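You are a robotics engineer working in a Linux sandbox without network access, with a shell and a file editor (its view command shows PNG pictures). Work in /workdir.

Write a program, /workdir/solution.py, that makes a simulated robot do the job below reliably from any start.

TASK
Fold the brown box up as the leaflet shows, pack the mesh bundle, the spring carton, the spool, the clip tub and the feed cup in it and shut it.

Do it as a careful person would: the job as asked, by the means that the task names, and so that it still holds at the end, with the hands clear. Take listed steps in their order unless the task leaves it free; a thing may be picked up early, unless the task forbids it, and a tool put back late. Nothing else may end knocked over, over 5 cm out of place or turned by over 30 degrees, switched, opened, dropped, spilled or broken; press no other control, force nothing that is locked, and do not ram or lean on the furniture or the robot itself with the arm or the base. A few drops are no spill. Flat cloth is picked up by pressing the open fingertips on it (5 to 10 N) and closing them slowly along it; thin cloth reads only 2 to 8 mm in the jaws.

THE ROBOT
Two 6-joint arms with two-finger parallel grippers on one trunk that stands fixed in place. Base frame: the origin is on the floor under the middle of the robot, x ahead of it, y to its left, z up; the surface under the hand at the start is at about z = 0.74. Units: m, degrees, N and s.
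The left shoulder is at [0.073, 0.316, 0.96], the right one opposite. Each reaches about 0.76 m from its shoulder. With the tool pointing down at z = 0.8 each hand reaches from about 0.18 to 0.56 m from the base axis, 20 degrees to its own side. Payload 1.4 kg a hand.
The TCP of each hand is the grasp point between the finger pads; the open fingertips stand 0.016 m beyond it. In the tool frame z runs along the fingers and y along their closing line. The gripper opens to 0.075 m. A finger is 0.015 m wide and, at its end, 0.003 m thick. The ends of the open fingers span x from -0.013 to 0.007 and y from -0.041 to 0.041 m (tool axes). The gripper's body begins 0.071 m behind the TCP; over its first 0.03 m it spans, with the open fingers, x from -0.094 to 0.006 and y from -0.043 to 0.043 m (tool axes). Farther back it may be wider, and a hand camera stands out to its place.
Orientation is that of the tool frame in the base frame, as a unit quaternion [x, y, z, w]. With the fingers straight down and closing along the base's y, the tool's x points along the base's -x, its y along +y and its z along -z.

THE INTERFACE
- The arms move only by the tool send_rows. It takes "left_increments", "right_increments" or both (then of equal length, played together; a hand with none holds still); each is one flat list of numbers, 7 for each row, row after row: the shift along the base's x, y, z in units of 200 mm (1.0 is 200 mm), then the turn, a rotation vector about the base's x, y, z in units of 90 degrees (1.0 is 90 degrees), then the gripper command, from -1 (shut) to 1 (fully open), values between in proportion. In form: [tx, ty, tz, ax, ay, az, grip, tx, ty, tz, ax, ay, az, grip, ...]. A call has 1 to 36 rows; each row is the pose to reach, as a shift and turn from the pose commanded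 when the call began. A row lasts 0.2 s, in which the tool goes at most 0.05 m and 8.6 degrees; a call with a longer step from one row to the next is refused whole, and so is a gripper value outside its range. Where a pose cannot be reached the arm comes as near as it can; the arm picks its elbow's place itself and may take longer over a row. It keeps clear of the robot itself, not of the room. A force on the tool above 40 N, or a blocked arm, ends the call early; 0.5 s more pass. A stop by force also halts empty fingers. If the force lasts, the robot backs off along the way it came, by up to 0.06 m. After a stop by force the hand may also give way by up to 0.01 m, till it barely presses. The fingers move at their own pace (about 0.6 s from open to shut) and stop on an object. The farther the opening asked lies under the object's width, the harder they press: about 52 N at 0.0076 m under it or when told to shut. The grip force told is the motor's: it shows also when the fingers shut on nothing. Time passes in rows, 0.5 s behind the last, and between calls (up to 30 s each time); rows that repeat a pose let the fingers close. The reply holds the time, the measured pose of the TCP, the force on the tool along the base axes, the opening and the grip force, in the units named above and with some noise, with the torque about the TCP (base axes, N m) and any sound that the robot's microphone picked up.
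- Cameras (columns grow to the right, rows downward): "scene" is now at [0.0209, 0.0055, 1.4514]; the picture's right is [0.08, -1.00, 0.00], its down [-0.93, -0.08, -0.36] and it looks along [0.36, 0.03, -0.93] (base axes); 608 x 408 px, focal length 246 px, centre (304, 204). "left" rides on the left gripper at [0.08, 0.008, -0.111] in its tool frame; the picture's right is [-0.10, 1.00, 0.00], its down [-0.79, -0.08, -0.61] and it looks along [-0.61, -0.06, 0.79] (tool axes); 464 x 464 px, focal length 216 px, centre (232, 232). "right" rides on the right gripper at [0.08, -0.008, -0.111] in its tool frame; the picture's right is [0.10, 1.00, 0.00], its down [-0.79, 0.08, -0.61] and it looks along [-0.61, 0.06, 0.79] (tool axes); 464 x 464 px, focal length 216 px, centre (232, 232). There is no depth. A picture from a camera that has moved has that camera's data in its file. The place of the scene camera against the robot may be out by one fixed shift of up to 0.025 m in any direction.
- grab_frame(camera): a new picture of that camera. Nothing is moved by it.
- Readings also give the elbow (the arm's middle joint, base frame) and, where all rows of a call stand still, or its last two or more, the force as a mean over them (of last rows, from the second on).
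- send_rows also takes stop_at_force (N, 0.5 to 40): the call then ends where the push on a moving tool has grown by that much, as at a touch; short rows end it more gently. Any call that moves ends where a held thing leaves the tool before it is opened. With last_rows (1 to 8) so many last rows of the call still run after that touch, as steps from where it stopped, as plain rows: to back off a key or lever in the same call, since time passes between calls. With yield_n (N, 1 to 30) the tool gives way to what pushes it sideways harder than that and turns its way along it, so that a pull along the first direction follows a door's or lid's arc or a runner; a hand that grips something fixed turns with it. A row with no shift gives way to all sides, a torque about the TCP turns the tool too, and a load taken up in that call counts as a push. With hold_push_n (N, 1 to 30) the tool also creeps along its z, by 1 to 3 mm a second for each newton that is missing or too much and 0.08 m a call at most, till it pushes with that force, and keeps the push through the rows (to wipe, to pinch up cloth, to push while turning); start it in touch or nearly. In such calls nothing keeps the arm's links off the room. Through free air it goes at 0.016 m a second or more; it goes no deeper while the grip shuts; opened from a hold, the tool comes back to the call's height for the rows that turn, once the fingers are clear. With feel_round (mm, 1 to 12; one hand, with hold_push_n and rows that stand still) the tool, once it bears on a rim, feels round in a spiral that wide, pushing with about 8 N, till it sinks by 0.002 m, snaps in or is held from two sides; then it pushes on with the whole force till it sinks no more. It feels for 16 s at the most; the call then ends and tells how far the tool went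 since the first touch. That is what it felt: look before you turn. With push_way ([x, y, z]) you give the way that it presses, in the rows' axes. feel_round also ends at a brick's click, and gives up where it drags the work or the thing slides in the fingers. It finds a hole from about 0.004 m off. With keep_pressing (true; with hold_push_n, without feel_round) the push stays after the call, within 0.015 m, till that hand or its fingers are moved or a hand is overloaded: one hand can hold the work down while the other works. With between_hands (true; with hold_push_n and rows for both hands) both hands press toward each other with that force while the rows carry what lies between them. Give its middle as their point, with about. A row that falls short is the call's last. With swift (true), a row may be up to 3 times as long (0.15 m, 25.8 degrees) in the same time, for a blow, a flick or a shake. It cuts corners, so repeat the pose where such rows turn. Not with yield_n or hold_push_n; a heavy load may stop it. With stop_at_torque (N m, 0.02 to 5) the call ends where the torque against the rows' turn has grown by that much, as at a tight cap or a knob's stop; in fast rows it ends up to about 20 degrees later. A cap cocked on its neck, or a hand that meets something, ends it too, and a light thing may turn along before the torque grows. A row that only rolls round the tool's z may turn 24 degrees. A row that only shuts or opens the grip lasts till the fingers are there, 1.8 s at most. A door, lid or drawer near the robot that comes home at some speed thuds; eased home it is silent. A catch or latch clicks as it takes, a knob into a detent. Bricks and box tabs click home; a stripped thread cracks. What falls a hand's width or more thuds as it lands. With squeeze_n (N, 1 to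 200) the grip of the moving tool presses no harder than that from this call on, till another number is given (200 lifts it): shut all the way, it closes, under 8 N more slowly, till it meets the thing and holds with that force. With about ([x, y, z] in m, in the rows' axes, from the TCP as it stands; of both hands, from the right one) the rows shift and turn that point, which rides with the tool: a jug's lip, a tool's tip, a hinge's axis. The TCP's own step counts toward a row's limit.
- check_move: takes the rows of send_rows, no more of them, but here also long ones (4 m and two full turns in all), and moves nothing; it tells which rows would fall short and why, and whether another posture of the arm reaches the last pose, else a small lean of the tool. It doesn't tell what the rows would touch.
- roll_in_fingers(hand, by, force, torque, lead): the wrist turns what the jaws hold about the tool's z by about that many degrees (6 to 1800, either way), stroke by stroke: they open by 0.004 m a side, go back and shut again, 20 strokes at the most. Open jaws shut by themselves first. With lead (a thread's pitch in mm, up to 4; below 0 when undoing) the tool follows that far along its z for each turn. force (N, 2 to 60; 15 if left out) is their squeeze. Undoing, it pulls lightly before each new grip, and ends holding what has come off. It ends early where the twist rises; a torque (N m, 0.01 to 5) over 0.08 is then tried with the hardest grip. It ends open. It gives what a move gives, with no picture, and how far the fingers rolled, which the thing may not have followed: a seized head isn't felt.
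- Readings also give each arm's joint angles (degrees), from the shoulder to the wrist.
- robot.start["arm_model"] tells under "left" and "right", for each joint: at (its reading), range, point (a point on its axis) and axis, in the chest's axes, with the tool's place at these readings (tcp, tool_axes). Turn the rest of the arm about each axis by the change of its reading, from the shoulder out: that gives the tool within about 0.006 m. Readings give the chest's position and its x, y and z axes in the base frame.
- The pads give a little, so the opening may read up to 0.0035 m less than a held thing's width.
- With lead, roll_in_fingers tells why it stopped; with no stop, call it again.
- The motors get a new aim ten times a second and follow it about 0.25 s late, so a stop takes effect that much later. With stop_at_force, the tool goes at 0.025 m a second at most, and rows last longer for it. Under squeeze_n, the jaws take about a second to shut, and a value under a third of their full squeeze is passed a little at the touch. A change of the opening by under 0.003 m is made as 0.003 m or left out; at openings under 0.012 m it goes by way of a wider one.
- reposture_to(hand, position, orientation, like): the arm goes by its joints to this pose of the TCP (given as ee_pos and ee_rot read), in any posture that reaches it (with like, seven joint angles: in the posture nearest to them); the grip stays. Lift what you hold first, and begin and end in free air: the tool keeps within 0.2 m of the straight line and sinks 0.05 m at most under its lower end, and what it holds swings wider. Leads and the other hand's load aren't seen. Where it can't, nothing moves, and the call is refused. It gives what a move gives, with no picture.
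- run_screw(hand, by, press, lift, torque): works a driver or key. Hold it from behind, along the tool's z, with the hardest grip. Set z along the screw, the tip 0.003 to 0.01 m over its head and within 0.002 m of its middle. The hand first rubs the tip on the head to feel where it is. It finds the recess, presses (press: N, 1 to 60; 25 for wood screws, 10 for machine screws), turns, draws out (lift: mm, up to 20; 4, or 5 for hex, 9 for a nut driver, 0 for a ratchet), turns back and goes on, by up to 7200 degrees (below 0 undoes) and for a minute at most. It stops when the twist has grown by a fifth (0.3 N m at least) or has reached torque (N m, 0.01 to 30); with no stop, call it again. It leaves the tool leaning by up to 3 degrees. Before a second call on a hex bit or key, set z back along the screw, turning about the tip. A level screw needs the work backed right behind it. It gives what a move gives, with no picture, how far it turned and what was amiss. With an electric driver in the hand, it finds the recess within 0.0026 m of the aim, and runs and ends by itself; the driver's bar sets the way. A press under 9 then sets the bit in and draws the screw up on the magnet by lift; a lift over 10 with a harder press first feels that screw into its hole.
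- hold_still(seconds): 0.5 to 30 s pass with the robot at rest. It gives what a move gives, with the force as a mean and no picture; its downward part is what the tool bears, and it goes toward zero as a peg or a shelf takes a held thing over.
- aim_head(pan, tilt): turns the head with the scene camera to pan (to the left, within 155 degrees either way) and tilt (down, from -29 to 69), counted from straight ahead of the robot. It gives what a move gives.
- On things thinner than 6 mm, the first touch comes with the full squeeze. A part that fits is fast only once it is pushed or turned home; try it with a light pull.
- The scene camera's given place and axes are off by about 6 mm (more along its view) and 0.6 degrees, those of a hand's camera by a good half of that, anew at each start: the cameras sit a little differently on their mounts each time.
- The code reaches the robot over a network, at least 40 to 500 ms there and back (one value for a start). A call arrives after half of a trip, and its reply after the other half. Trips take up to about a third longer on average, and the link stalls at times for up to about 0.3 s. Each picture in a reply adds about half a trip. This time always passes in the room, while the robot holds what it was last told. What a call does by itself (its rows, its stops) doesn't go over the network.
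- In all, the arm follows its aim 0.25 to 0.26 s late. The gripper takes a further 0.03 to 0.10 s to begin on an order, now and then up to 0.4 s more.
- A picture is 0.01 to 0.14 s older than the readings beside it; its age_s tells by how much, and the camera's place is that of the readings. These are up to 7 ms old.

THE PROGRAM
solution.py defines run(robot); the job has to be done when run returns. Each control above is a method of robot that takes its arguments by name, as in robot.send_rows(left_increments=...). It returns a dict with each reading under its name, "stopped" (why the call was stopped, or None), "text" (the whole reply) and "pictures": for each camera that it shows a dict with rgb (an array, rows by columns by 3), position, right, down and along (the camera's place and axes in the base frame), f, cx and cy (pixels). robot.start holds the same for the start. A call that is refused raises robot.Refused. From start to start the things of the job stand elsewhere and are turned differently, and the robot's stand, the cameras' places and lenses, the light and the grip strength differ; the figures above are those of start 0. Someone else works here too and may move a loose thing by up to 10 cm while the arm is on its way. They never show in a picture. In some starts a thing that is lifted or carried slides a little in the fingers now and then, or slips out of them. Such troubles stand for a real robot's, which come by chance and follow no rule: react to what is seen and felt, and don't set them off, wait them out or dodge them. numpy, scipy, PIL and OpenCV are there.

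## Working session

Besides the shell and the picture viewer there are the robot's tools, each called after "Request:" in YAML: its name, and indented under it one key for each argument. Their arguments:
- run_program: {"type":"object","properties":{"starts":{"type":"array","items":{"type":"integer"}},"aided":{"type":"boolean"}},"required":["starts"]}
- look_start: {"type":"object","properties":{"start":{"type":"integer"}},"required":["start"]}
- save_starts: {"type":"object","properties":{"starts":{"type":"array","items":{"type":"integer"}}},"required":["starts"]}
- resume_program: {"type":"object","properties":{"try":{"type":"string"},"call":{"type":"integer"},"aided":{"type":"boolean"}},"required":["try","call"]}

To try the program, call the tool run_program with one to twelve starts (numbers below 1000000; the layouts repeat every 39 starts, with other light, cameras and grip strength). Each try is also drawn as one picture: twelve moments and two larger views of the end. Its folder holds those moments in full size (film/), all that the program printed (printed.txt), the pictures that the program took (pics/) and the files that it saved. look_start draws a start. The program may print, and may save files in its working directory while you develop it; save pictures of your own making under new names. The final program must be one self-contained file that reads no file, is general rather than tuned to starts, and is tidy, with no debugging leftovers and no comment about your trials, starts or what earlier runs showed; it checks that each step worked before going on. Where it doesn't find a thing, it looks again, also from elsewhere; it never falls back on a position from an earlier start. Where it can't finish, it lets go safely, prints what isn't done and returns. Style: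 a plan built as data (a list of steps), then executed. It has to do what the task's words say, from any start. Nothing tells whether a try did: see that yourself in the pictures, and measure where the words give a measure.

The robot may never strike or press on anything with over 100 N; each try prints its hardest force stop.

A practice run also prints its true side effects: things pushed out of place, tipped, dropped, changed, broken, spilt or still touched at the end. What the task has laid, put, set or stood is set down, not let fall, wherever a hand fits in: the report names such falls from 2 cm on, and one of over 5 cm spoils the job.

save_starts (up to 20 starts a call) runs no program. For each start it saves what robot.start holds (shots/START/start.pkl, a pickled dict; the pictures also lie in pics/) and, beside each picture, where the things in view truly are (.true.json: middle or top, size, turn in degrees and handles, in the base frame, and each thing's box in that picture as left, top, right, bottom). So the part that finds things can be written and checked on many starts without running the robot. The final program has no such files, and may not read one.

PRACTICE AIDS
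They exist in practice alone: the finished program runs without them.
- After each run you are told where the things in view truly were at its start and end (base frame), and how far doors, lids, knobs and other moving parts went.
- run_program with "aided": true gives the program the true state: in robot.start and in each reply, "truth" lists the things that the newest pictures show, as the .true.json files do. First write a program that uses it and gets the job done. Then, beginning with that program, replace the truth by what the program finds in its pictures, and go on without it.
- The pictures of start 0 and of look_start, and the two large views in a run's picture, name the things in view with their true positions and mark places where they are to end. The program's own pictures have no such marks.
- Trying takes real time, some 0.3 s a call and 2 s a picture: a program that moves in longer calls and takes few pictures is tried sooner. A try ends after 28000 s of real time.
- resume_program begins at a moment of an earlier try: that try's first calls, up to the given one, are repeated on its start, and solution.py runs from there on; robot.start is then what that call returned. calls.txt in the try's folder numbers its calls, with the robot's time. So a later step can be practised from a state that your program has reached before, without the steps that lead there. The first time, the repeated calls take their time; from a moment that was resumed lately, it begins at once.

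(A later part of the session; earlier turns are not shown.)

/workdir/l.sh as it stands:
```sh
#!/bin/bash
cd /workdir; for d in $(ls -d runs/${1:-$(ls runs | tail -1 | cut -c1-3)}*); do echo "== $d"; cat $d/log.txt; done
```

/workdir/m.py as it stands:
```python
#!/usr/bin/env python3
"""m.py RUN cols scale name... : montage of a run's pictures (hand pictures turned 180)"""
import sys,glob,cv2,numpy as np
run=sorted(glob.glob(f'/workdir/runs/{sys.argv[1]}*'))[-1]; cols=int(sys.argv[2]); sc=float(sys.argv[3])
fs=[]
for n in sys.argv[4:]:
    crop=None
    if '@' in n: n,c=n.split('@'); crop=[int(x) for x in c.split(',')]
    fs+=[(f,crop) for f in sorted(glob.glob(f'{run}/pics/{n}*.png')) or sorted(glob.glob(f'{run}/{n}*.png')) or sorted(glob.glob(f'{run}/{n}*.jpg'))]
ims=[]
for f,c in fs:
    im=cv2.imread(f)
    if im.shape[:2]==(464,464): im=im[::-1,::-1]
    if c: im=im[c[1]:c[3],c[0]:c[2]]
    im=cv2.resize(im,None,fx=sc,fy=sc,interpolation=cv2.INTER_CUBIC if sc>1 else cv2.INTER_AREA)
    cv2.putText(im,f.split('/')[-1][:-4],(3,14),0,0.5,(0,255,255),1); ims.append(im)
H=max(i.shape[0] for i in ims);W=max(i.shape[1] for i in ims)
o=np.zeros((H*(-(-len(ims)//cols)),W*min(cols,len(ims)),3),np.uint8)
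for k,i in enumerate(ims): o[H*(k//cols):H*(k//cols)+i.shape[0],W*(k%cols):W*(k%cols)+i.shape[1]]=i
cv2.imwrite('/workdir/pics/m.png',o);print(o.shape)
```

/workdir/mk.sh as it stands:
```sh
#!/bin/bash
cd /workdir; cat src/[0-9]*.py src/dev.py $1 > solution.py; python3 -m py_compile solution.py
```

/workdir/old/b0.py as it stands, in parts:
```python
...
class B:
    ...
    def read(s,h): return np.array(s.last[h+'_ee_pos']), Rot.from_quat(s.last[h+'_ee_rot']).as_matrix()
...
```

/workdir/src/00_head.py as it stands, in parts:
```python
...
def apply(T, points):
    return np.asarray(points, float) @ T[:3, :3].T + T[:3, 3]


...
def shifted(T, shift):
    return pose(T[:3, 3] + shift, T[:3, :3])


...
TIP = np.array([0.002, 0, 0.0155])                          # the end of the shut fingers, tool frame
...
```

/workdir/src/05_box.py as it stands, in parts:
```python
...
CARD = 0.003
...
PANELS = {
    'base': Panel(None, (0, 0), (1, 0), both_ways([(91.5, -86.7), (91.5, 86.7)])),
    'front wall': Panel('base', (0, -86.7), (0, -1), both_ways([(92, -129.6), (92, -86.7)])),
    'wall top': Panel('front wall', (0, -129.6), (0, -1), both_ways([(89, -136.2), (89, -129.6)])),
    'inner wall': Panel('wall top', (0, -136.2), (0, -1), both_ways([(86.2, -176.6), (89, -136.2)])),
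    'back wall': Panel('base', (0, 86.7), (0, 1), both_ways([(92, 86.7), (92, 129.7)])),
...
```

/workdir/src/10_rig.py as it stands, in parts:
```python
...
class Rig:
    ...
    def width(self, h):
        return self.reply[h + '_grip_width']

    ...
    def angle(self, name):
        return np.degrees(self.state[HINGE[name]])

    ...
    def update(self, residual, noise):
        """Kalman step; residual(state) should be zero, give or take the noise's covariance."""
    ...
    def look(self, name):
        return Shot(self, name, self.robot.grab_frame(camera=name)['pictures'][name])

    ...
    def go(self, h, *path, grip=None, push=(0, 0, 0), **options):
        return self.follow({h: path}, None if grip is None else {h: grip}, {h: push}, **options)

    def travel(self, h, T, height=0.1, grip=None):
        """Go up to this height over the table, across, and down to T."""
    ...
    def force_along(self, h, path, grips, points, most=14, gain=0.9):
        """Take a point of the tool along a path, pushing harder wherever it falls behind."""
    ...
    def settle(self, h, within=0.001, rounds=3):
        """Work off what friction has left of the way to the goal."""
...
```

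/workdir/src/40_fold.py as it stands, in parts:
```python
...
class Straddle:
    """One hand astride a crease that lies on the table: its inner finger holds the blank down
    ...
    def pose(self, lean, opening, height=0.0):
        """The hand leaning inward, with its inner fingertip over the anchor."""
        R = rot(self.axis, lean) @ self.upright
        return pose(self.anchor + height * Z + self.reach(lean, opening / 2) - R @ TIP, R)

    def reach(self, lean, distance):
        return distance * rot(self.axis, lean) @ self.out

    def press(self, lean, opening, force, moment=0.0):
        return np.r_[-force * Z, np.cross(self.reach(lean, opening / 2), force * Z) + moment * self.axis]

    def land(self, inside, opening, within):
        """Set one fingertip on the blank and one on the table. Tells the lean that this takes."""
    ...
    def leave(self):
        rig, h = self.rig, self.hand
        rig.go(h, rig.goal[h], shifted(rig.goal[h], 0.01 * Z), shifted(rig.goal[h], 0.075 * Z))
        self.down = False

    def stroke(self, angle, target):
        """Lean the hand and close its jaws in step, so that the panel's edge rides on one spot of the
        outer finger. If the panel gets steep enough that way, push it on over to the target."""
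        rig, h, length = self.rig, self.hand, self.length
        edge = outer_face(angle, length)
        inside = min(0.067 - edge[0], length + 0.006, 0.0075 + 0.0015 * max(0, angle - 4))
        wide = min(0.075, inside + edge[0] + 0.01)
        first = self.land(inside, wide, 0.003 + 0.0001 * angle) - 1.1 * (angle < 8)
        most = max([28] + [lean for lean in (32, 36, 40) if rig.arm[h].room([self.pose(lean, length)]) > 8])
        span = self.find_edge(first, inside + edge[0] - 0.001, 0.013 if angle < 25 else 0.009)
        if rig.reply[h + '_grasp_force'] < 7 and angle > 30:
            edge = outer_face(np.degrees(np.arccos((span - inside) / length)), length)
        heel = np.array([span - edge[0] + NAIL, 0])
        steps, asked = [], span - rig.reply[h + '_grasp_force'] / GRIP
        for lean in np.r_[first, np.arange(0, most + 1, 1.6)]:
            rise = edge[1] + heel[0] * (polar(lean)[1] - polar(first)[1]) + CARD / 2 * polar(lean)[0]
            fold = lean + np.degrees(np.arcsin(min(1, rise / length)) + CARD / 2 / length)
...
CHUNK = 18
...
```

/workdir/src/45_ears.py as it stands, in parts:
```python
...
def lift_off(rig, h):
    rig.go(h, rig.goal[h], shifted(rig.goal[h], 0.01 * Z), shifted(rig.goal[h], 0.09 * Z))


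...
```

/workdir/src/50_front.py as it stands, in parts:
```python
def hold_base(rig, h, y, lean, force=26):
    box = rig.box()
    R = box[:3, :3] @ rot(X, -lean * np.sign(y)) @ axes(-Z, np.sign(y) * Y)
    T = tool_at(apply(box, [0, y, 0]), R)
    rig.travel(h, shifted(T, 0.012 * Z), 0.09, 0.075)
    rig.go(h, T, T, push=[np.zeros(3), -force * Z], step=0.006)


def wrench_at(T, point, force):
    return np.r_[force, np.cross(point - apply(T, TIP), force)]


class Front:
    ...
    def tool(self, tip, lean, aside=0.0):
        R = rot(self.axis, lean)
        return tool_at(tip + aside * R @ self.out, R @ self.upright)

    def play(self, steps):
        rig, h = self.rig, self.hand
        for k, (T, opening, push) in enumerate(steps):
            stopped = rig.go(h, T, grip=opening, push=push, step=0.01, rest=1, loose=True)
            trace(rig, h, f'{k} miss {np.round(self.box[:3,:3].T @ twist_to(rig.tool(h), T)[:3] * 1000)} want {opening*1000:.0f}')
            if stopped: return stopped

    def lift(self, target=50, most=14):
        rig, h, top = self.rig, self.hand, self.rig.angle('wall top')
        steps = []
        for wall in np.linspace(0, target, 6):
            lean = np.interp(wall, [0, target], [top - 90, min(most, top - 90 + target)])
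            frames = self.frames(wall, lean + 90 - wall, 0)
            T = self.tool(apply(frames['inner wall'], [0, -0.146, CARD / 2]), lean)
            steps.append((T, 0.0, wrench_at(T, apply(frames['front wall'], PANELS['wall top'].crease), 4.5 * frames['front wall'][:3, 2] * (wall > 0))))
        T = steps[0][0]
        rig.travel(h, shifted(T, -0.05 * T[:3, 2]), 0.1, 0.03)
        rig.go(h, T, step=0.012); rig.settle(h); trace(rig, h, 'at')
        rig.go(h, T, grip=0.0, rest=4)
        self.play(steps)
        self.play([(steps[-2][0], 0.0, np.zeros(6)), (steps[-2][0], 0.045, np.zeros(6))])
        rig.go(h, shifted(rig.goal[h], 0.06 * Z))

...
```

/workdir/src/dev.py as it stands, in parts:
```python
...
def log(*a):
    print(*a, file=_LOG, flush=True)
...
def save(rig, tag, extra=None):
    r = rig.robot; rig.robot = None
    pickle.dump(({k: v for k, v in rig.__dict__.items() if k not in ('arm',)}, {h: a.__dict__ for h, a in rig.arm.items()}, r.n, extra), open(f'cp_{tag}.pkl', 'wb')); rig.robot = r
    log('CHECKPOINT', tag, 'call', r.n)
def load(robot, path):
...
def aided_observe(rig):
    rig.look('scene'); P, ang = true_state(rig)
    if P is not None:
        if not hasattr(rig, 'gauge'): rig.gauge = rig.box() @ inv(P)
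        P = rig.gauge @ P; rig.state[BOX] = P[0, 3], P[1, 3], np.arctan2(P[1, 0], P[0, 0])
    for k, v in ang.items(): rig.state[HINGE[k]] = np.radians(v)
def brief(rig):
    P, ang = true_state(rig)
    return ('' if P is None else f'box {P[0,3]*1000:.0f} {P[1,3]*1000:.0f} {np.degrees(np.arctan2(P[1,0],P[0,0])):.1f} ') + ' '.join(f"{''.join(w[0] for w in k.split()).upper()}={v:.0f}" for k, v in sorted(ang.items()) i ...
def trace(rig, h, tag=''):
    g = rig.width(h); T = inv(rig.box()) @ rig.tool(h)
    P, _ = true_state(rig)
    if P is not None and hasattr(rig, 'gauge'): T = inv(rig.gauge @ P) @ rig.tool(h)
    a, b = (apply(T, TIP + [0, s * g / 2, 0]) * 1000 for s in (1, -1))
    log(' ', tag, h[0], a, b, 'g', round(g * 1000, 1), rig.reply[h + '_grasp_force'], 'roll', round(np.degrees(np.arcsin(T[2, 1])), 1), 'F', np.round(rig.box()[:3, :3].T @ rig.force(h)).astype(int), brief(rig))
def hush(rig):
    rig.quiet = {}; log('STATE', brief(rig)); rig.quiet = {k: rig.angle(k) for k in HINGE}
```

View /workdir/pics/m.png

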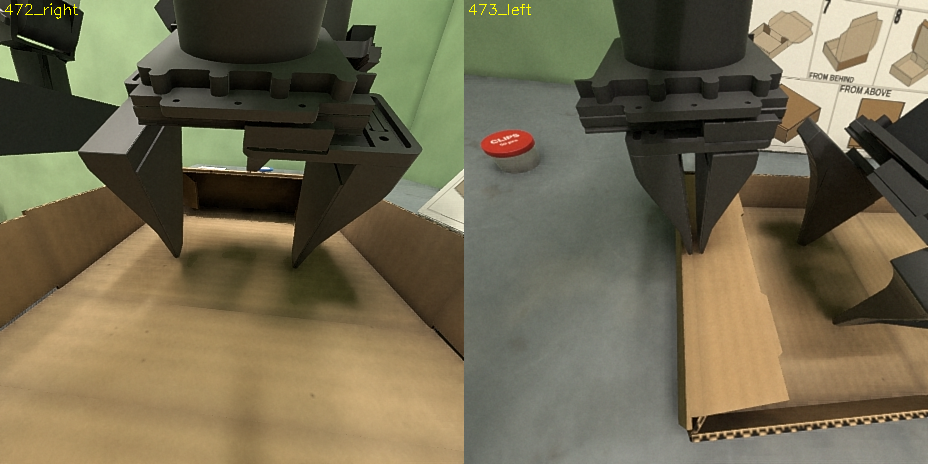

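```bash
cd /workdir
cat >> src/50_front.py <<'EOF'

    def crease(self, target=132):
        rig, h, top = self.rig, self.hand, self.rig.angle('wall top')
        aside = 0.02 * self.upright[:, 0]
        steps = []
        for fold in np.linspace(top, target, 9):
            wall_top = max(5, top - 2 * (fold - top))
            frames = self.frames(0, wall_top, fold - wall_top)
            T = self.tool(apply(frames['inner wall'], [0, -0.146, CARD / 2]) + aside, fold - 90)
            push = wrench_at(T, apply(frames['inner wall'], PANELS['inner wall'].crease) + aside, -18 * Z)
            steps.append((T, 0.0, push + np.r_[0, 0, 0, 0.17 * self.axis * (fold > top)]))
        T = steps[0][0]
        rig.travel(h, shifted(T, -0.05 * T[:3, 2]), 0.1, 0.03)
        rig.go(h, T, step=0.012); rig.settle(h); trace(rig, h, 'at')
        rig.go(h, T, grip=0.0, rest=4)
        self.play(steps)
        self.play([(steps[5][0], 0.0, np.zeros(6)), (steps[4][0], 0.03, np.zeros(6))])
        rig.go(h, shifted(rig.goal[h], 0.06 * Z))
EOF
cat > e.py <<'EOF'
def run(robot):
    rig = load(robot,'049*/cp_held.pkl'); aided_observe(rig); hush(rig); rig.quiet.update({'wall top':0,'inner wall':-2})
    lift_off(rig, 'right'); rig.go('right', shifted(rig.goal['right'], [0, -0.1, 0.03]))
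    f = Front(rig); f.crease(); aided_observe(rig); log(brief(rig)); 
    hold_base(rig, 'right', 0.04, 35); aided_observe(rig); save(rig, 'creased'); rig.look('right'); rig.look('left')
EOF
./mk.sh e.py
```

```text
(no output)
```

Request:
resume_program:
  try: "049_start25"
  call: 343
  aided: true

```text
start 25: the program ran to its end; ended at 698 s after 27 calls; force stops 0; side effects: spares is still touched; picture: runs/055_start25/film.png
truly, at the start (base frame, m): brown box middle [0.378, 0.141, 0.741], turned -178.0 degrees; mesh bundle middle [0.301, 0.398, 0.75], turned -98.0 degrees; brown box inside top [0.379, 0.139, 0.743], turned -178.0 degrees; spring carton middle [0.365, -0.343, 0.753], turned -99.0 degrees; spool middle [0.402, 0.428, 0.752], turned 62.0 degrees; clip tub middle [0.54, 0.387, 0.754], turned -44.0 degrees; feed cup middle [0.518, -0.258, 0.755], turned 28.0 degrees; brown box wall top middle [0.375, 0.274, 0.741], turned to -0.0 degrees (shut 90.0, open 0.0); brown box inner wall middle [0.374, 0.299, 0.741], turned to 0.0 degrees (shut 90.0, open 0.0); brown box front wall middle [0.376, 0.249, 0.741], turned to -0.0 degrees (shut 90.0, open 0.0); brown box right front ear middle [0.263, 0.248, 0.741], turned to -0.0 degrees (shut 90.0, open 0.0); brown box right side middle [0.265, 0.138, 0.741], turned to 0.0 degrees (shut 90.0, open 0.0); brown box left front ear middle [0.488, 0.254, 0.741], turned to -0.0 degrees (shut 90.0, open 0.0); brown box left side middle [0.492, 0.144, 0.741], turned to 0.0 degrees (shut 90.0, open 0.0); brown box lid flap middle [0.387, -0.169, 0.741], turned to 0.0 degrees (shut 90.0, open 0.0); brown box back wall middle [0.381, 0.033, 0.741], turned to -0.0 degrees (shut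 90.0, open 0.0)
truly, at the end (base frame, m): brown box middle [0.39, 0.104, 0.741], turned -178.0 degrees; mesh bundle middle [0.301, 0.398, 0.75], turned -98.0 degrees; brown box inside top [0.39, 0.103, 0.743], turned -178.0 degrees; spool middle [0.402, 0.428, 0.752], turned 62.0 degrees; clip tub middle [0.54, 0.387, 0.754], turned -44.0 degrees; brown box inner wall middle [0.386, 0.245, 0.767], turned to 1.5 degrees (shut 90.0, open 0.0); brown box back wall middle [0.394, -0.004, 0.741], turned to 0.2 degrees (shut 90.0, open 0.0); brown box wall top middle [0.386, 0.235, 0.745], turned to 64.8 degrees (shut 90.0, open 0.0); brown box front wall middle [0.387, 0.212, 0.742], turned to 0.1 degrees (shut 90.0, open 0.0); brown box right front ear middle [0.312, 0.195, 0.77], turned to 68.6 degrees (shut 90.0, open 0.0); brown box right side middle [0.291, 0.101, 0.762], turned to 69.5 degrees (shut 90.0, open 0.0); brown box left side middle [0.49, 0.107, 0.761], turned to 67.5 degrees (shut 90.0, open 0.0); brown box right back ear middle [0.295, -0.007, 0.761], turned to -0.4 degrees (shut 90.0, open 0.0); brown box left front ear middle [0.463, 0.199, 0.771], turned to 69.5 degrees (shut 90.0, open 0.0); brown box left back ear middle [0.493, 0.0, 0.761], turned to 0.2 degrees (shut 90.0, open 0.0); brown box lid middle [0.397, -0.107, 0.742], turned to -0.1 degrees (shut 90.0, open 0.0)
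truly, parts that move: brown box wall top turns from 90 (shut) to 0 (open) degrees: -0 at the start, -0 to 123.9 on the way, 64.8 at the end; brown box inner wall turns from 90 (shut) to 0 (open) degrees: 0 at the start, 0 to 8.3 on the way, 1.5 at the end; brown box front wall turns from 90 (shut) to 0 (open) degrees: -0 at the start, -0.4 to 0.1 on the way, 0.1 at the end; brown box right front ear turns from 90 (shut) to 0 (open) degrees: -0 at the start, -0 to 77.5 on the way, 68.6 at the end; brown box right side turns from 90 (shut) to 0 (open) degrees: 0 at the start, 0 to 69.5 on the way, 69.5 at the end; brown box left front ear turns from 90 (shut) to 0 (open) degrees: -0 at the start, -0 to 77.5 on the way, 69.5 at the end; brown box left side turns from 90 (shut) to 0 (open) degrees: 0 at the start, 0 to 67.5 on the way, 67.5 at the end; brown box lid flap turns from 90 (shut) to 0 (open) degrees: 0 at the start, 0 to 0 on the way, 0 at the end
```

```bash
cd /workdir; ./l.sh
```

```text
== runs/055_start25
STATE box 386 108 -178.7 LFE=69 LS=68 RFE=68 RS=70 WT=52
  at l [  24.3 -149.     5.2] [  24.4 -124.9   23.8] g 30.4 0.0 roll -37.8 F [-2  0 -1] box 386 109 -178.8 IW=1 WT=52
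  0 miss [-2. -2.  5.] want 0 l [  23.6 -142.4    9.1] [  23.6 -140.7   10.4] g 2.2 54.8 roll -37.5 F [ 1  1 18] box 389 105 -178.0 IW=5 WT=46
  1 miss [-2. -2.  3.] want 0 l [  23.2 -141.2   10.4] [  23.2 -139.3   11.4] g 2.2 54.4 roll -29.6 F [ 1 -3 18] box 389 105 -178.0 IW=7 WT=52
  2 miss [-2. -4. -0.] want 0 l [  23.4 -138.7   12.5] [  23.4 -136.6   13.2] g 2.2 54.0 roll -20.2 F [-3 -4 21] box 389 105 -178.0 IW=8 WT=61
  3 miss [-2. -6. -2.] want 0 l [  23.2 -135.6   13.8] [  23.2 -133.4   14.2] g 2.2 53.6 roll -10.7 F [ 3 -2 22] box 389 105 -177.8 IW=8 WT=70
  4 miss [-1. -7. -3.] want 0 l [  22.8 -132.4   15.3] [  22.8 -130.2   15.3] g 2.2 53.8 roll -0.8 F [ 4 -1 25] box 390 105 -177.8 IW=8 WT=80
  5 miss [ -0. -10.  -4.] want 0 l [  22.5 -128.3   15.4] [  22.5 -126.2   15. ] g 2.2 53.8 roll 9.6 F [ 3 -1 25] box 390 105 -177.8 IW=8 WT=91
  6 miss [ -0. -11.  -3.] want 0 l [  22.4 -125.1   14.6] [  22.4 -123.    13.9] g 2.2 53.9 roll 18.8 F [ 1  1 24] box 390 105 -177.8 IW=8 WT=101
  7 miss [  0. -12.  -3.] want 0 l [  22.  -122.1   13. ] [  22.  -120.1   12. ] g 2.2 53.8 roll 28.7 F [ 2  1 24] box 390 105 -177.8 IW=8 WT=112
  8 miss [  0. -14.  -1.] want 0 l [  21.8 -118.8   10.8] [  21.8 -117.1    9.5] g 2.2 54.2 roll 38.5 F [ 1  2 23] box 390 105 -177.8 IW=6 LFE=78 RFE=78 WT=124
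  0 miss [-0. -9. -5.] want 0 l [  22.4 -128.9   16.5] [  22.4 -126.8   16.1] g 2.2 54.4 roll 10.1 F [0 2 6] box 390 105 -178.0 IW=4 WT=95
  1 miss [ 1. -5.  7.] want 30 l [  22.1 -150.3    4.9] [  21.8 -120.2    4.6] g 30.1 0.1 roll 0.5 F [-3  1 -2] box 390 104 -178.0 IW=2 WT=65
box 390 104 -178.0 IW=2 WT=65
CHECKPOINT creased call 368
```

```bash
cd /workdir
cat > /tmp/ed.py <<'EOF'
s=open('src/40_fold.py').read()
s=s.replace("def stroke(self, angle, target):","def stroke(self, angle, target, exactly=None):")
s=s.replace("""        wide = min(0.075, inside + edge[0] + 0.01)
        first = self.land(inside, wide, 0.003 + 0.0001 * angle) - 1.1 * (angle < 8)
""","""        inside = inside if exactly is None else 0.007
        wide = min(0.075, inside + edge[0] + 0.01)
        first = self.land(inside, wide, 0.003 + 0.0001 * angle) - 1.1 * (angle < 8)
        if exactly is not None:
            self.anchor, inside = self.anchor + (inside - exactly) * self.out, exactly
            span = inside + edge[0]
            rig.go(h, self.pose(first, span), push=self.press(first, span, 7), rest=0)
            rig.go(h, self.pose(first, span), push=self.press(first, span, 7), grip=span - 0.001, rest=4, loose=True)
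            trace(rig, h, 'slid')
            self.anchor = apply(rig.tool(h), TIP) - self.reach(first, rig.width(h) / 2)
            rig.go(h, self.pose(first, span), push=self.press(first, span, 20), rest=0)
""")
open('src/40_fold.py','w').write(s)
s=open('src/50_front.py').read()
a=s.index('    def crease(self')
s=s[:a]+'''    def crease(self, target=132):
        rig, h, top = self.rig, self.hand, self.rig.angle('wall top')
        aside = 0.02 * self.upright[:, 0]
        steps = []
        for fold in np.linspace(max(42, top + rig.angle('inner wall')), target, 9):
            frames = self.frames(0, top, fold - top)
            T = self.tool(apply(frames['inner wall'], [0, -0.156, CARD / 2]) + aside, fold - 90)
            push = wrench_at(T, apply(frames['inner wall'], PANELS['inner wall'].crease) + aside, -18 * Z)
            steps.append((T, 0.0, push + np.r_[0, 0, 0, 0.17 * self.axis * (fold > 43)]))
        T = steps[0][0]
        rig.travel(h, shifted(T, -0.04 * T[:3, 2]), 0.1, 0.028)
        rig.go(h, T, step=0.012); rig.settle(h); trace(rig, h, 'at')
        rig.go(h, T, grip=0.0, rest=4)
        self.play(steps)
        self.play([(steps[5][0], 0.0, np.zeros(6)), (steps[4][0], 0.03, np.zeros(6))])
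        rig.go(h, shifted(rig.goal[h], 0.06 * Z))
'''
open('src/50_front.py','w').write(s)
EOF
python3 /tmp/ed.py
cat > e.py <<'EOF'
def run(robot):
    global CHUNK; CHUNK=10
    rig = load(robot,'044*/cp_ears.pkl'); aided_observe(rig); hush(rig); rig.quiet.update({'wall top':0,'inner wall':-2})
    g = Straddle(rig, 'inner wall', 0.0404, 0.022)
    for _ in range(2):
        g.stroke(rig.angle('inner wall') + rig.angle('wall top'), 90, 0.001); aided_observe(rig); log('rest', brief(rig))
    g.leave(); aided_observe(rig); save(rig, 'broken')
    f = Front(rig); f.crease(); aided_observe(rig); log(brief(rig)); 
    hold_base(rig, 'right', 0.04, 35); aided_observe(rig); save(rig, 'creased')
EOF
./mk.sh e.py
```

```text
(no output)
```

Request:
resume_program:
  try: "044_start25"
  call: 263
  aided: true

```text
start 25: the program ran to its end; ended at 603 s after 56 calls; force stops 0; side effects: spares is still touched; picture: runs/056_start25/film.png
truly, at the start (base frame, m): brown box middle [0.378, 0.141, 0.741], turned -178.0 degrees; mesh bundle middle [0.301, 0.398, 0.75], turned -98.0 degrees; brown box inside top [0.379, 0.139, 0.743], turned -178.0 degrees; spring carton middle [0.365, -0.343, 0.753], turned -99.0 degrees; spool middle [0.402, 0.428, 0.752], turned 62.0 degrees; clip tub middle [0.54, 0.387, 0.754], turned -44.0 degrees; feed cup middle [0.518, -0.258, 0.755], turned 28.0 degrees; brown box wall top middle [0.375, 0.274, 0.741], turned to -0.0 degrees (shut 90.0, open 0.0); brown box inner wall middle [0.374, 0.299, 0.741], turned to 0.0 degrees (shut 90.0, open 0.0); brown box front wall middle [0.376, 0.249, 0.741], turned to -0.0 degrees (shut 90.0, open 0.0); brown box right front ear middle [0.263, 0.248, 0.741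], turned to -0.0 degrees (shut 90.0, open 0.0); brown box right side middle [0.265, 0.138, 0.741], turned to 0.0 degrees (shut 90.0, open 0.0); brown box left front ear middle [0.488, 0.254, 0.741], turned to -0.0 degrees (shut 90.0, open 0.0); brown box left side middle [0.492, 0.144, 0.741], turned to 0.0 degrees (shut 90.0, open 0.0); brown box lid flap middle [0.387, -0.169, 0.741], turned to 0.0 degrees (shut 90.0, open 0.0); brown box back wall middle [0.381, 0.033, 0.741], turned to -0.0 degrees (shut 90.0, open 0.0)
truly, at the end (base frame, m): brown box middle [0.385, 0.099, 0.741], turned -180.0 degrees; mesh bundle middle [0.301, 0.398, 0.75], turned -98.0 degrees; brown box inside top [0.385, 0.098, 0.743], turned -180.0 degrees; spool middle [0.402, 0.428, 0.752], turned 62.0 degrees; clip tub middle [0.54, 0.387, 0.754], turned -44.0 degrees; brown box back wall middle [0.385, -0.009, 0.741], turned to 0.1 degrees (shut 90.0, open 0.0); brown box inner wall middle [0.385, 0.243, 0.761], turned to 68.0 degrees (shut 90.0, open 0.0); brown box wall top middle [0.385, 0.233, 0.742], turned to 0.6 degrees (shut 90.0, open 0.0); brown box right front ear middle [0.309, 0.193, 0.77], turned to 68.2 degrees (shut 90.0, open 0.0); brown box front wall middle [0.385, 0.208, 0.742], turned to 0.1 degrees (shut 90.0, open 0.0); brown box right side middle [0.286, 0.099, 0.762], turned to 69.5 degrees (shut 90.0, open 0.0); brown box left side middle [0.485, 0.1, 0.761], turned to 67.5 degrees (shut 90.0, open 0.0); brown box right back ear middle [0.286, -0.008, 0.761], turned to -0.4 degrees (shut 90.0, open 0.0); brown box left back ear middle [0.485, -0.008, 0.761], turned to 0.2 degrees (shut 90.0, open 0.0); brown box left front ear middle [0.461, 0.192, 0.771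], turned to 69.1 degrees (shut 90.0, open 0.0); brown box lid middle [0.385, -0.112, 0.741], turned to -0.1 degrees (shut 90.0, open 0.0)
truly, parts that move: brown box wall top turns from 90 (shut) to 0 (open) degrees: -0 at the start, -1.5 to 3.8 on the way, 0.6 at the end; brown box inner wall turns from 90 (shut) to 0 (open) degrees: 0 at the start, 0 to 132.1 on the way, 68 at the end; brown box front wall turns from 90 (shut) to 0 (open) degrees: -0 at the start, -0.9 to 0.2 on the way, 0.1 at the end; brown box right front ear turns from 90 (shut) to 0 (open) degrees: -0 at the start, -0 to 68.5 on the way, 68.2 at the end; brown box right side turns from 90 (shut) to 0 (open) degrees: 0 at the start, 0 to 69.5 on the way, 69.5 at the end; brown box left front ear turns from 90 (shut) to 0 (open) degrees: -0 at the start, -0 to 69.6 on the way, 69.1 at the end; brown box left side turns from 90 (shut) to 0 (open) degrees: 0 at the start, 0 to 67.5 on the way, 67.5 at the end; brown box lid flap turns from 90 (shut) to 0 (open) degrees: 0 at the start, 0 to 89.6 on the way, 89.5 at the end
```

```bash
cd /workdir; ./l.sh
```

```text
== runs/056_start25
STATE box 385 102 -179.0 LFE=70 LF=90 RFE=68 RLW=75 RS=70
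  slid l [  14.1 -176.8   -0.5] [  14.3 -135.3    1.3] g 41.6 4.7 roll -2.5 F [ 1  0 12] box 385 103 -179.0 IW=1
  close l [  14.2 -176.9   -0.9] [  14.3 -135.6    0.8] g 41.3 11.0 roll -2.4 F [ 1 -1 23] box 385 103 -179.0 IW=1
   plan 3 40.0 43 39.6 35.9
  [13. 41.  5. 15.] l [  14. -174.   11.] [  13.9 -136.6    1.3] g 38.7 13.9 roll 14.6 F [ 3 -2 27] box 385 102 -179.0 IW=18
  [29. 40.  4. 15.] l [  13.9 -167.6   20.6] [  13.8 -134.7    1.4] g 38.1 10.1 roll 30.2 F [ 2 -1 26] box 385 102 -179.0 IW=33
  [40. 40.  4. 15.] l [  13.4 -161.9   26.3] [  13.3 -133.5    1.3] g 37.8 14.8 roll 41.4 F [ 3 -2 24] box 385 102 -179.0 IW=44 WT=2
rest box 385 102 -179.0 IW=14
  slid l [  15.4 -175.9   -0.3] [  15.5 -135.3    1. ] g 40.6 6.2 roll -1.8 F [ 1 -1 11] box 384 103 -179.3 IW=17
  close l [  15.3 -175.9   -0.3] [  15.3 -136.5    0.7] g 39.4 14.0 roll -1.5 F [ 2 -2 24] box 384 103 -179.3 IW=18
   plan 2 40.0 55 37.7 36.4
  [13. 39.  2. 15.] l [  14.9 -172.6   11.1] [  14.8 -135.2    1.2] g 38.7 9.9 roll 14.7 F [ 2  0 28] box 384 103 -179.1 IW=34
  [29. 38.  2. 15.] l [  14.8 -165.5   20.3] [  14.8 -132.9    1.2] g 37.8 5.3 roll 30.3 F [ 2 -1 25] box 384 103 -179.1 IW=49 WT=2
  [40. 38.  1. 15.] l [  14.8 -160.2   25.4] [  14.8 -133.1    1.4] g 36.2 0.7 roll 41.6 F [ 2 -2 24] box 384 103 -179.3 IW=61 WT=2
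rest box 384 103 -179.3 IW=24
CHECKPOINT broken call 297
  at l [  20.8 -159.3    2.6] [  20.9 -140.8   23.3] g 27.8 0.1 roll -48.3 F [ 2  0 -1] box 384 102 -179.0 IW=25
  0 miss [ 1. -0.  4.] want 0 l [  20.2 -155.6    9.7] [  20.2 -154.1   11.3] g 2.2 53.7 roll -47.4 F [ 2  0 15] box 386 99 -179.2 IW=40
  1 miss [ 1. -0.  3.] want 0 l [  20.  -152.7   13.1] [  20.  -150.9   14.4] g 2.2 54.2 roll -36.0 F [-2 -2 18] box 386 99 -179.2 IW=52
  2 miss [ 1. -0.  2.] want 0 l [  19.8 -149.2   16.4] [  19.8 -147.3   17.4] g 2.2 53.9 roll -25.6 F [-1 -2 19] box 386 99 -179.2 IW=61
  3 miss [ 1. -2.  1.] want 0 l [  19.6 -144.5   19.1] [  19.6 -142.3   19.7] g 2.2 53.5 roll -13.9 F [-2 -3 19] box 386 99 -179.2 IW=74
  4 miss [ 1. -3.  1.] want 0 l [  19.6 -139.6   20.1] [  19.6 -137.4   20.2] g 2.2 53.9 roll -2.7 F [ 3 -1 18] box 386 99 -179.2 IW=85
  5 miss [ 2. -4.  0.] want 0 l [  19.2 -134.3   21. ] [  19.2 -132.2   20.7] g 2.2 54.4 roll 8.6 F [ 3 -1 21] box 386 99 -179.2 IW=97
  6 miss [ 2. -6.  1.] want 0 l [  19.  -128.8   19.8] [  19.  -126.7   19. ] g 2.2 53.8 roll 19.5 F [ 3  0 20] box 386 99 -179.2 IW=109
  7 miss [ 2. -7.  1.] want 0 l [  19.  -123.5   17.5] [  19.  -121.6   16.4] g 2.2 54.1 roll 30.7 F [ 3 -1 19] box 386 99 -179.2 IW=121
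  8 miss [ 2. -7.  3.] want 0 l [  18.5 -120.1   14.1] [  18.5 -118.5   12.6] g 2.2 53.7 roll 41.7 F [ 4 -1 20] box 386 99 -179.2 IW=132
  0 miss [ 3. -4. -1.] want 0 l [  19.  -133.9   22.2] [  19.  -131.7   21.9] g 2.2 53.6 roll 8.7 F [-3  2  3] box 385 100 -179.9 IW=98
  1 miss [ 1. -2.  6.] want 30 l [  21.6 -153.7   14.8] [  21.5 -123.6   16. ] g 30.1 0.1 roll -2.1 F [-4  1 -2] box 385 99 -180.0 IW=68
box 385 99 -180.0 IW=68
CHECKPOINT creased call 319
```

```bash
cd /workdir
cat > /tmp/ed.py <<'EOF'
s=open('src/50_front.py').read()
a=s.index('    def lift(self'); b=s.index('    def crease(self')
s=s[:a]+'''    def lift(self, target=46, most=16):
        rig, h, top, inner = self.rig, self.hand, self.rig.angle('wall top'), self.rig.angle('inner wall')
        steps = []
        for wall in np.linspace(0, target, 6):
            lean = np.interp(wall, [0, target], [top + inner - 90, min(most, top + inner - 90 + target)])
            frames = self.frames(wall, top, lean + 90 - wall - top)
            T = self.tool(apply(frames['inner wall'], [0, -0.156, CARD / 2]), lean)
            steps.append((T, 0.0, wrench_at(T, apply(frames['inner wall'], PANELS['inner wall'].crease), 4.5 * frames['front wall'][:3, 2] * (wall > 0))))
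        T = steps[0][0]
        rig.travel(h, shifted(T, -0.04 * T[:3, 2]), 0.1, 0.03)
        rig.go(h, T, step=0.012); rig.settle(h); trace(rig, h, 'at')
        rig.go(h, T, grip=0.0, rest=4)
        self.play(steps)
        self.play([(steps[-3][0], 0.0, np.zeros(6)), (steps[-3][0], 0.045, np.zeros(6))])
        rig.go(h, shifted(rig.goal[h], 0.06 * Z))

    def roll(self):
        rig, h, first = self.rig, self.hand, self.rig.angle('front wall')
        line, steps = self.upright.T @ self.out, []
        for wall in np.r_[np.arange(first - 4, 86, 6), 86]:
            outer = apply(self.frames(wall, 0, 0)['front wall'], [0, -0.1235, -0.002])
            steps.append((self.tool(outer, -48, -0.0375), 0.075))
        steps += [(self.tool(outer, -48, -w / 2), w) for w in (0.065, 0.055, 0.046)]
        for top, inner in [(0.4 * max(0, i - 80), i) for i in np.arange(62, 178, 7)]:
            tip = apply(self.frames(88, top, inner - top)['inner wall'], [0, -0.166, -0.001])
            lean = min(-2, -np.degrees(np.arctan2((tip - outer)[2], (outer - tip) @ self.out)))
            opening = (outer - tip) @ self.out / np.cos(np.radians(lean))
            steps.append((self.tool(tip, lean, opening / 2), opening))
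        path, grips = zip(*steps)
        rig.travel(h, shifted(path[0], 0.04 * self.out + 0.012 * Z), 0.12, 0.075)
        rig.go(h, path[0], step=0.01); trace(rig, h, 'start')
        rig.force_along(h, path[1:], grips[1:], [TIP + w / 2 * line for w in grips[1:]])
        for w in (0.009, 0.006, 0.003):
            rig.go(h, rig.goal[h], grip=w, rest=3, loose=True); trace(rig, h, 'shut')

'''+s[b:]
open('src/50_front.py','w').write(s)
EOF
python3 /tmp/ed.py
cat > e.py <<'EOF'
def run(robot):
    rig = load(robot,'056*/cp_creased.pkl'); aided_observe(rig); hush(rig); rig.quiet.update({'wall top':0,'inner wall':-2})
    f = Front(rig); f.lift(); aided_observe(rig); log(brief(rig)); save(rig, 'lifted')
    f = Front(rig); f.roll(); save(rig, 'over'); rig.look('right'); rig.look('left')
EOF
./mk.sh e.py
```

```text
(no output)
```

Request:
resume_program:
  try: "056_start25"
  call: 319
  aided: true

```text
start 25: the program ran to its end; ended at 665 s after 57 calls; force stops 0; side effects: spares is still touched; spares inner is still touched; picture: runs/057_start25/film.png
truly, at the start (base frame, m): brown box middle [0.378, 0.141, 0.741], turned -178.0 degrees; mesh bundle middle [0.301, 0.398, 0.75], turned -98.0 degrees; brown box inside top [0.379, 0.139, 0.743], turned -178.0 degrees; spring carton middle [0.365, -0.343, 0.753], turned -99.0 degrees; spool middle [0.402, 0.428, 0.752], turned 62.0 degrees; clip tub middle [0.54, 0.387, 0.754], turned -44.0 degrees; feed cup middle [0.518, -0.258, 0.755], turned 28.0 degrees; brown box wall top middle [0.375, 0.274, 0.741], turned to -0.0 degrees (shut 90.0, open 0.0); brown box inner wall middle [0.374, 0.299, 0.741], turned to 0.0 degrees (shut 90.0, open 0.0); brown box front wall middle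 [0.376, 0.249, 0.741], turned to -0.0 degrees (shut 90.0, open 0.0); brown box right front ear middle [0.263, 0.248, 0.741], turned to -0.0 degrees (shut 90.0, open 0.0); brown box right side middle [0.265, 0.138, 0.741], turned to 0.0 degrees (shut 90.0, open 0.0); brown box left front ear middle [0.488, 0.254, 0.741], turned to -0.0 degrees (shut 90.0, open 0.0); brown box left side middle [0.492, 0.144, 0.741], turned to 0.0 degrees (shut 90.0, open 0.0); brown box lid flap middle [0.387, -0.169, 0.741], turned to 0.0 degrees (shut 90.0, open 0.0); brown box back wall middle [0.381, 0.033, 0.741], turned to -0.0 degrees (shut 90.0, open 0.0)
truly, at the end (base frame, m): brown box middle [0.385, 0.099, 0.741], turned -180.0 degrees; mesh bundle middle [0.301, 0.398, 0.75], turned -98.0 degrees; brown box inside top [0.385, 0.098, 0.743], turned -180.0 degrees; spool middle [0.402, 0.428, 0.752], turned 62.0 degrees; clip tub middle [0.54, 0.387, 0.754], turned -44.0 degrees; brown box wall top middle [0.385, 0.181, 0.788], turned to 6.7 degrees (shut 90.0, open 0.0); brown box inner wall middle [0.385, 0.159, 0.79], turned to 79.4 degrees (shut 90.0, open 0.0); brown box front wall middle [0.385, 0.184, 0.763], turned to 95.3 degrees (shut 90.0, open 0.0); brown box back wall middle [0.385, -0.009, 0.741], turned to 0.3 degrees (shut 90.0, open 0.0); brown box left front ear middle [0.459, 0.17, 0.768], turned to 118.6 degrees (shut 90.0, open 0.0); brown box right front ear middle [0.312, 0.17, 0.768], turned to 116.5 degrees (shut 90.0, open 0.0); brown box right side middle [0.289, 0.099, 0.762], turned to 76.1 degrees (shut 90.0, open 0.0); brown box left side middle [0.482, 0.1, 0.762], turned to 75.8 degrees (shut 90.0, open 0.0); brown box right back ear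 middle [0.289, -0.008, 0.762], turned to -0.4 degrees (shut 90.0, open 0.0); brown box left back ear middle [0.482, -0.008, 0.762], turned to 0.2 degrees (shut 90.0, open 0.0); brown box lid middle [0.385, -0.112, 0.742], turned to -0.3 degrees (shut 90.0, open 0.0)
truly, parts that move: brown box wall top turns from 90 (shut) to 0 (open) degrees: -0 at the start, -1.5 to 6.9 on the way, 6.7 at the end; brown box inner wall turns from 90 (shut) to 0 (open) degrees: 0 at the start, 0 to 132.1 on the way, 79.4 at the end; brown box front wall turns from 90 (shut) to 0 (open) degrees: -0 at the start, -0.9 to 96.9 on the way, 95.3 at the end; brown box right front ear turns from 90 (shut) to 0 (open) degrees: -0 at the start, -0 to 116.5 on the way, 116.5 at the end; brown box right side turns from 90 (shut) to 0 (open) degrees: 0 at the start, 0 to 76.1 on the way, 76.1 at the end; brown box left front ear turns from 90 (shut) to 0 (open) degrees: -0 at the start, -0 to 119.1 on the way, 118.6 at the end; brown box left side turns from 90 (shut) to 0 (open) degrees: 0 at the start, 0 to 75.8 on the way, 75.8 at the end; brown box lid flap turns from 90 (shut) to 0 (open) degrees: 0 at the start, 0 to 89.6 on the way, 89.5 at the end
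```

```bash
cd /workdir; ./l.sh | sed 's/box 38. .\{2,3\} -\?1[78].\..//';  ./m.py 057 3 1 '*_right' '*_left'
```

```text
== runs/057_start25
STATE  IW=68 LS=68 RFE=68 RS=70
  at l [   3.3 -154.6   14.5] [   3.2 -126.6   25.5] g 30.1 0.1 roll -21.4 F [ 0  1 -1]  IW=68
  0 miss [-2. -1.  0.] want 0 l [   2.7 -143.5   19.4] [   2.7 -141.5   20.1] g 2.2 54.0 roll -21.0 F [ 0 -1  0]  IW=68
  1 miss [-2. -1.  1.] want 0 l [   2.3 -140.8   27.2] [   2.3 -138.7   27.7] g 2.2 53.8 roll -13.5 F [ 0 -2 -4]  FW=8 IW=68
  2 miss [-2. -1.  3.] want 0 l [   2.3 -136.4   33.5] [   2.3 -134.3   33.7] g 2.2 54.0 roll -5.8 F [ 1 -2 -4]  FW=14 IW=68 WT=2
  3 miss [-2. -1.  2.] want 0 l [   2.2 -130.3   42.5] [   2.2 -128.1   42.4] g 2.2 54.4 roll 2.0 F [ 4 -3 -4]  FW=25 IW=65 WT=2
  4 miss [-1. -2.  1.] want 0 l [   1.6 -123.1   49.7] [   1.6 -120.9   49.4] g 2.2 53.8 roll 9.3 F [ 5 -5  0]  FW=35 IW=62 WT=2
  5 miss [-1. -1.  2.] want 0 l [   1.8 -116.1   54.6] [   1.8 -114.    54. ] g 2.2 53.5 roll 16.6 F [ 4 -5 -2]  FW=42 IW=62 WT=2
  0 miss [-1.  1.  6.] want 0 l [   1.7 -132.4   38.6] [   1.7 -130.2   38.5] g 2.2 54.1 roll 2.7 F [-2  1 -1]  FW=20 IW=70 WT=2
  1 miss [-2.  1.  6.] want 45 l [   2.2 -153.6   39.5] [   2.3 -109.1   37.4] g 44.5 0.0 roll 2.7 F [1 0 0]  FW=18 IW=68
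 FW=18 IW=68
CHECKPOINT lifted call 336
  start l [  -1.1 -123.     0.8] [ -1.2 -72.2  55.4] g 74.6 0.0 roll -47.0 F [-2 -2  1]  FW=18 IW=68
  miss [-0. -1.  7.] f [ 0.1 -1.7  3.2] l [   0.4 -121.5    3.7] [  0.3 -70.7  58.3] g 74.6 0.7 roll -47.1 F [-5 -3 -4]  FW=19 IW=68
  miss [-1. -0.  4.] f [ 0.  -2.4  4.8] l [   1.3 -121.2   10.7] [  1.  -70.4  65.4] g 74.6 0.3 roll -47.2 F [-2 -1 -3]  FW=25 IW=68
  miss [-2.  1.  2.] f [-0.2 -2.4  5.5] l [   2.2 -121.1   15.7] [  1.5 -70.2  70.7] g 74.9 0.8 roll -47.2 F [-1  0 -3]  FW=30 IW=68
  miss [-2.  3.  2.] f [-0.5 -1.8  5.8] l [   1.7 -120.6   19.4] [  0.7 -69.7  74.3] g 74.9 1.2 roll -47.2 F [-3 -2 -6]  FW=33 IW=68
  miss [-1.  3.  1.] f [-0.6 -1.   5.6] l [   0.8 -118.3   23.6] [ -0.4 -67.4  78.5] g 74.9 1.1 roll -47.2 F [ 1 -1 -4]  FW=38 IW=68
  miss [-1.  3.  1.] f [-0.8 -0.3  5.6] l [   1. -116.   26.] [ -0.3 -65.1  80.9] g 74.9 2.2 roll -47.2 F [ 2 -2 -3]  FW=42 IW=68
  miss [-1.  3.  2.] f [-1.   0.5  5.6] l [   0.6 -113.4   28.5] [ -0.7 -62.6  83.5] g 74.9 2.3 roll -47.2 F [-2 -5 -4]  FW=47 IW=68
  miss [-0.  3.  1.] f [-1.1  1.3  5.5] l [   0.2 -110.1   31.2] [ -1.4 -59.2  86.1] g 74.9 1.9 roll -47.2 F [-3 -5 -5]  FW=53 IW=68 LFE=71 RFE=72 RS=68
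  miss [0. 2. 0.] f [-1.1  2.   5.2] l [  -0.3 -106.1   33.8] [ -1.7 -55.2  88.8] g 74.9 1.5 roll -47.2 F [ 0 -5 -3]  FW=60 IW=68 LFE=74 LS=65 RFE=76 RS=68
  miss [ 0.  0. -1.] f [-1.1  2.2  4.8] l [  -0.2 -100.3   36.8] [ -1.5 -49.7  92. ] g 74.9 1.3 roll -47.5 F [-4 -6 -3]  FW=69 IW=68 LFE=79 LS=65 RFE=80 RS=67
  miss [ 0.  0. -1.] f [-1.1  2.5  4.4] l [ -0.1 -96.9  38.1] [ -1.6 -46.4  93.3] g 74.9 1.2 roll -47.5 F [-2 -6 -2]  FW=74 IW=68 LFE=82 LS=65 RFE=83 RS=67
  miss [ 0. -0. -1.] f [-1.1  2.6  4.1] l [ -0.3 -92.3  39. ] [ -1.7 -41.8  94.3] g 74.9 1.8 roll -47.6 F [ 1 -4 -1]  FW=82 IW=66 LFE=88 LS=65 RFE=86 RS=67
  miss [ 0. -0. -1.] f [-1.1  2.6  3.8] l [ -0.4 -92.3  39. ] [ -1.7 -41.8  94.3] g 74.9 0.9 roll -47.6 F [-1 -5 -2]  FW=82 IW=66 LFE=88 LS=65 RFE=86 RS=67
  miss [ 5. -3. -3.] f [-0.4  1.9  3.2] l [ -4.6 -89.7  41.3] [ -4.1 -45.7  89.5] g 65.3 1.3 roll -47.6 F [ 1 -3  1]  FW=86 IW=63 LFE=93 LS=65 RFE=91 RS=67
  miss [ 4. -4. -5.] f [0.1 1.2 2.1] l [ -3.9 -88.9  43.1] [ -3.6 -52.1  84.5] g 55.4 1.4 roll -48.4 F [ 2 -1  1]  FW=84 IW=61 LFE=90 LS=65 RFE=88 RS=67
  miss [ 4. -2. -5.] f [0.6 1.3 0.8] l [ -3.6 -91.   42.7] [ -3.8 -60.2  77.4] g 46.4 0.4 roll -48.4 F [ 3 -1  3]  FW=82 IW=61 LFE=87 LS=65 RFE=86 RS=67
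  miss [ 4. -1. -5.] f [ 1.   1.6 -0.6] l [ -3.9 -91.6  42.8] [ -4.3 -63.6  73.2] g 41.3 0.0 roll -47.4 F [ 0 -4  3]  FW=82 IW=61 LFE=87 LS=65 RFE=86 RS=67
  miss [ 4. -4. -5.] f [ 1.5  1.2 -1.8] l [ -3.8 -89.6  42.7] [ -3.9 -59.   70.5] g 41.3 0.2 roll -42.2 F [-4 -4  3]  FW=86 IW=61 LFE=92 LS=65 RFE=90 RS=68
  miss [ 3. -5. -5.] f [ 1.9  0.6 -3. ] l [ -3.2 -88.9  42.3] [ -3.6 -56.2  67.6] g 41.3 0.1 roll -37.6 F [-2 -3  5]  FW=88 IW=63 LFE=96 LS=65 RFE=94 RS=68
  miss [ 3. -6. -4.] f [ 2.2 -0.3 -3.8] l [ -3.  -86.8  42.4] [ -3.2 -54.6  62.8] g 38.1 0.0 roll -32.4 F [-2 -2  6]  FW=91 IW=66 LFE=103 RFE=100
  miss [ 3. -7. -4.] f [ 2.5 -1.5 -4.7] l [ -2.5 -85.8  42.3] [ -2.9 -51.7  60.1] g 38.4 1.0 roll -27.5 F [-1 -1  5]  FW=94 IW=67 LFE=108 RFE=105
  miss [ 3. -8. -5.] f [ 2.7 -2.7 -6.3] l [ -2.6 -85.5  43.1] [ -3.  -49.6  57.7] g 38.7 1.7 roll -22.2 F [-4  0  4]  FW=96 IW=68 LFE=112 RFE=109 WT=2
  miss [ 3. -8. -8.] f [ 2.7 -3.6 -9.1] l [ -2.4 -84.8  45.6] [ -2.8 -50.5  55.8] g 35.8 1.8 roll -16.7 F [-5  1 10]  FW=96 IW=70 LFE=114 LS=70 RFE=110 RS=71 WT=2
  miss [  3.  -8. -10.] f [  2.8  -4.4 -13. ] l [ -2.7 -85.   47.6] [ -3.1 -49.9  54.8] g 35.8 2.4 roll -11.6 F [-1  1 14]  FW=97 IW=71 LFE=115 LS=70 RFE=112 RS=72 WT=3
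  miss [  3. -10. -11.] f [  2.2  -4.3 -13.2] l [ -3.3 -82.5  48.8] [ -3.5 -49.4  52.5] g 33.3 2.6 roll -6.4 F [-1  0 20]  FW=97 IW=72 LFE=117 LS=72 RFE=114 RS=73 WT=5
  miss [  4. -11. -13.] f [  1.6  -4.  -13.3] l [ -3.9 -82.3  48.4] [ -4.2 -49.1  51.6] g 33.3 2.0 roll -5.5 F [ 0  0 22]  FW=97 IW=73 LFE=118 LS=72 RFE=114 RS=74 WT=5
  miss [  3. -11. -16.] f [  1.1  -3.5 -13.5] l [ -3.2 -82.3  48. ] [ -3.6 -50.7  50.8] g 31.7 7.7 roll -5.1 F [ 0  1 24]  FW=96 IW=74 LFE=118 LS=72 RFE=114 RS=74 WT=5
  miss [  2.  -9. -18.] f [  0.7  -2.9 -13.7] l [ -2.3 -83.9  47. ] [ -2.7 -53.9  49.3] g 30.1 7.2 roll -4.4 F [-1  3 26]  FW=96 IW=76 LFE=118 LS=73 RFE=114 RS=74 WT=5
  miss [  2. -10. -20.] f [  0.4  -2.4 -13.8] l [ -2.4 -83.8  46.6] [ -2.7 -55.7  48.7] g 28.2 5.7 roll -4.2 F [-1  1 30]  FW=96 IW=77 LFE=118 LS=74 RFE=114 RS=74 WT=5
  miss [  2. -10. -22.] f [  0.2  -2.  -13.9] l [ -2.2 -82.7  46.4] [ -2.5 -57.8  48.2] g 25.0 6.1 roll -4.1 F [ 0  2 31]  FW=96 IW=77 LFE=118 LS=74 RFE=114 RS=75 WT=5
  miss [  2. -11. -23.] f [ -0.   -1.8 -13.9] l [ -1.6 -82.3  45.6] [ -1.7 -60.3  47.1] g 22.1 5.4 roll -3.9 F [ 1  1 30]  FW=96 IW=78 LFE=118 LS=74 RFE=115 RS=75 WT=5
  miss [  2. -11. -24.] f [ -0.1  -1.6 -13.9] l [ -1.6 -81.9  45.4] [ -1.7 -62.4  46.7] g 19.5 7.9 roll -3.9 F [-1  2 31]  FW=96 IW=78 LFE=118 LS=74 RFE=115 RS=75 WT=5
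  miss [  2. -11. -24.] f [ -0.2  -1.5 -13.9] l [ -1.6 -82.1  44.4] [ -1.7 -65.5  45.5] g 16.6 10.9 roll -3.8 F [ 0  3 31]  FW=96 IW=79 LFE=119 LS=75 RFE=115 RS=75 WT=6
  shut l [ -4.7 -79.8  48.5] [ -4.7 -68.6  49.2] g 11.2 12.2 roll -4.0 F [ 0 -1 20]  FW=96 IW=78 LFE=119 LS=75 RFE=116 RS=76 WT=7
  shut l [ -4.9 -79.9  48.8] [ -5.  -71.3  49.4] g 8.6 10.1 roll -4.0 F [ 0  1 20]  FW=96 IW=79 LFE=119 LS=76 RFE=116 RS=76 WT=7
  shut l [ -4.8 -79.1  49. ] [ -4.8 -74.3  49.3] g 4.8 6.1 roll -3.7 F [ 2 -1 20]  FW=95 IW=79 LFE=119 LS=76 RFE=116 RS=76 WT=7
CHECKPOINT over call 374
(464, 928, 3)
```

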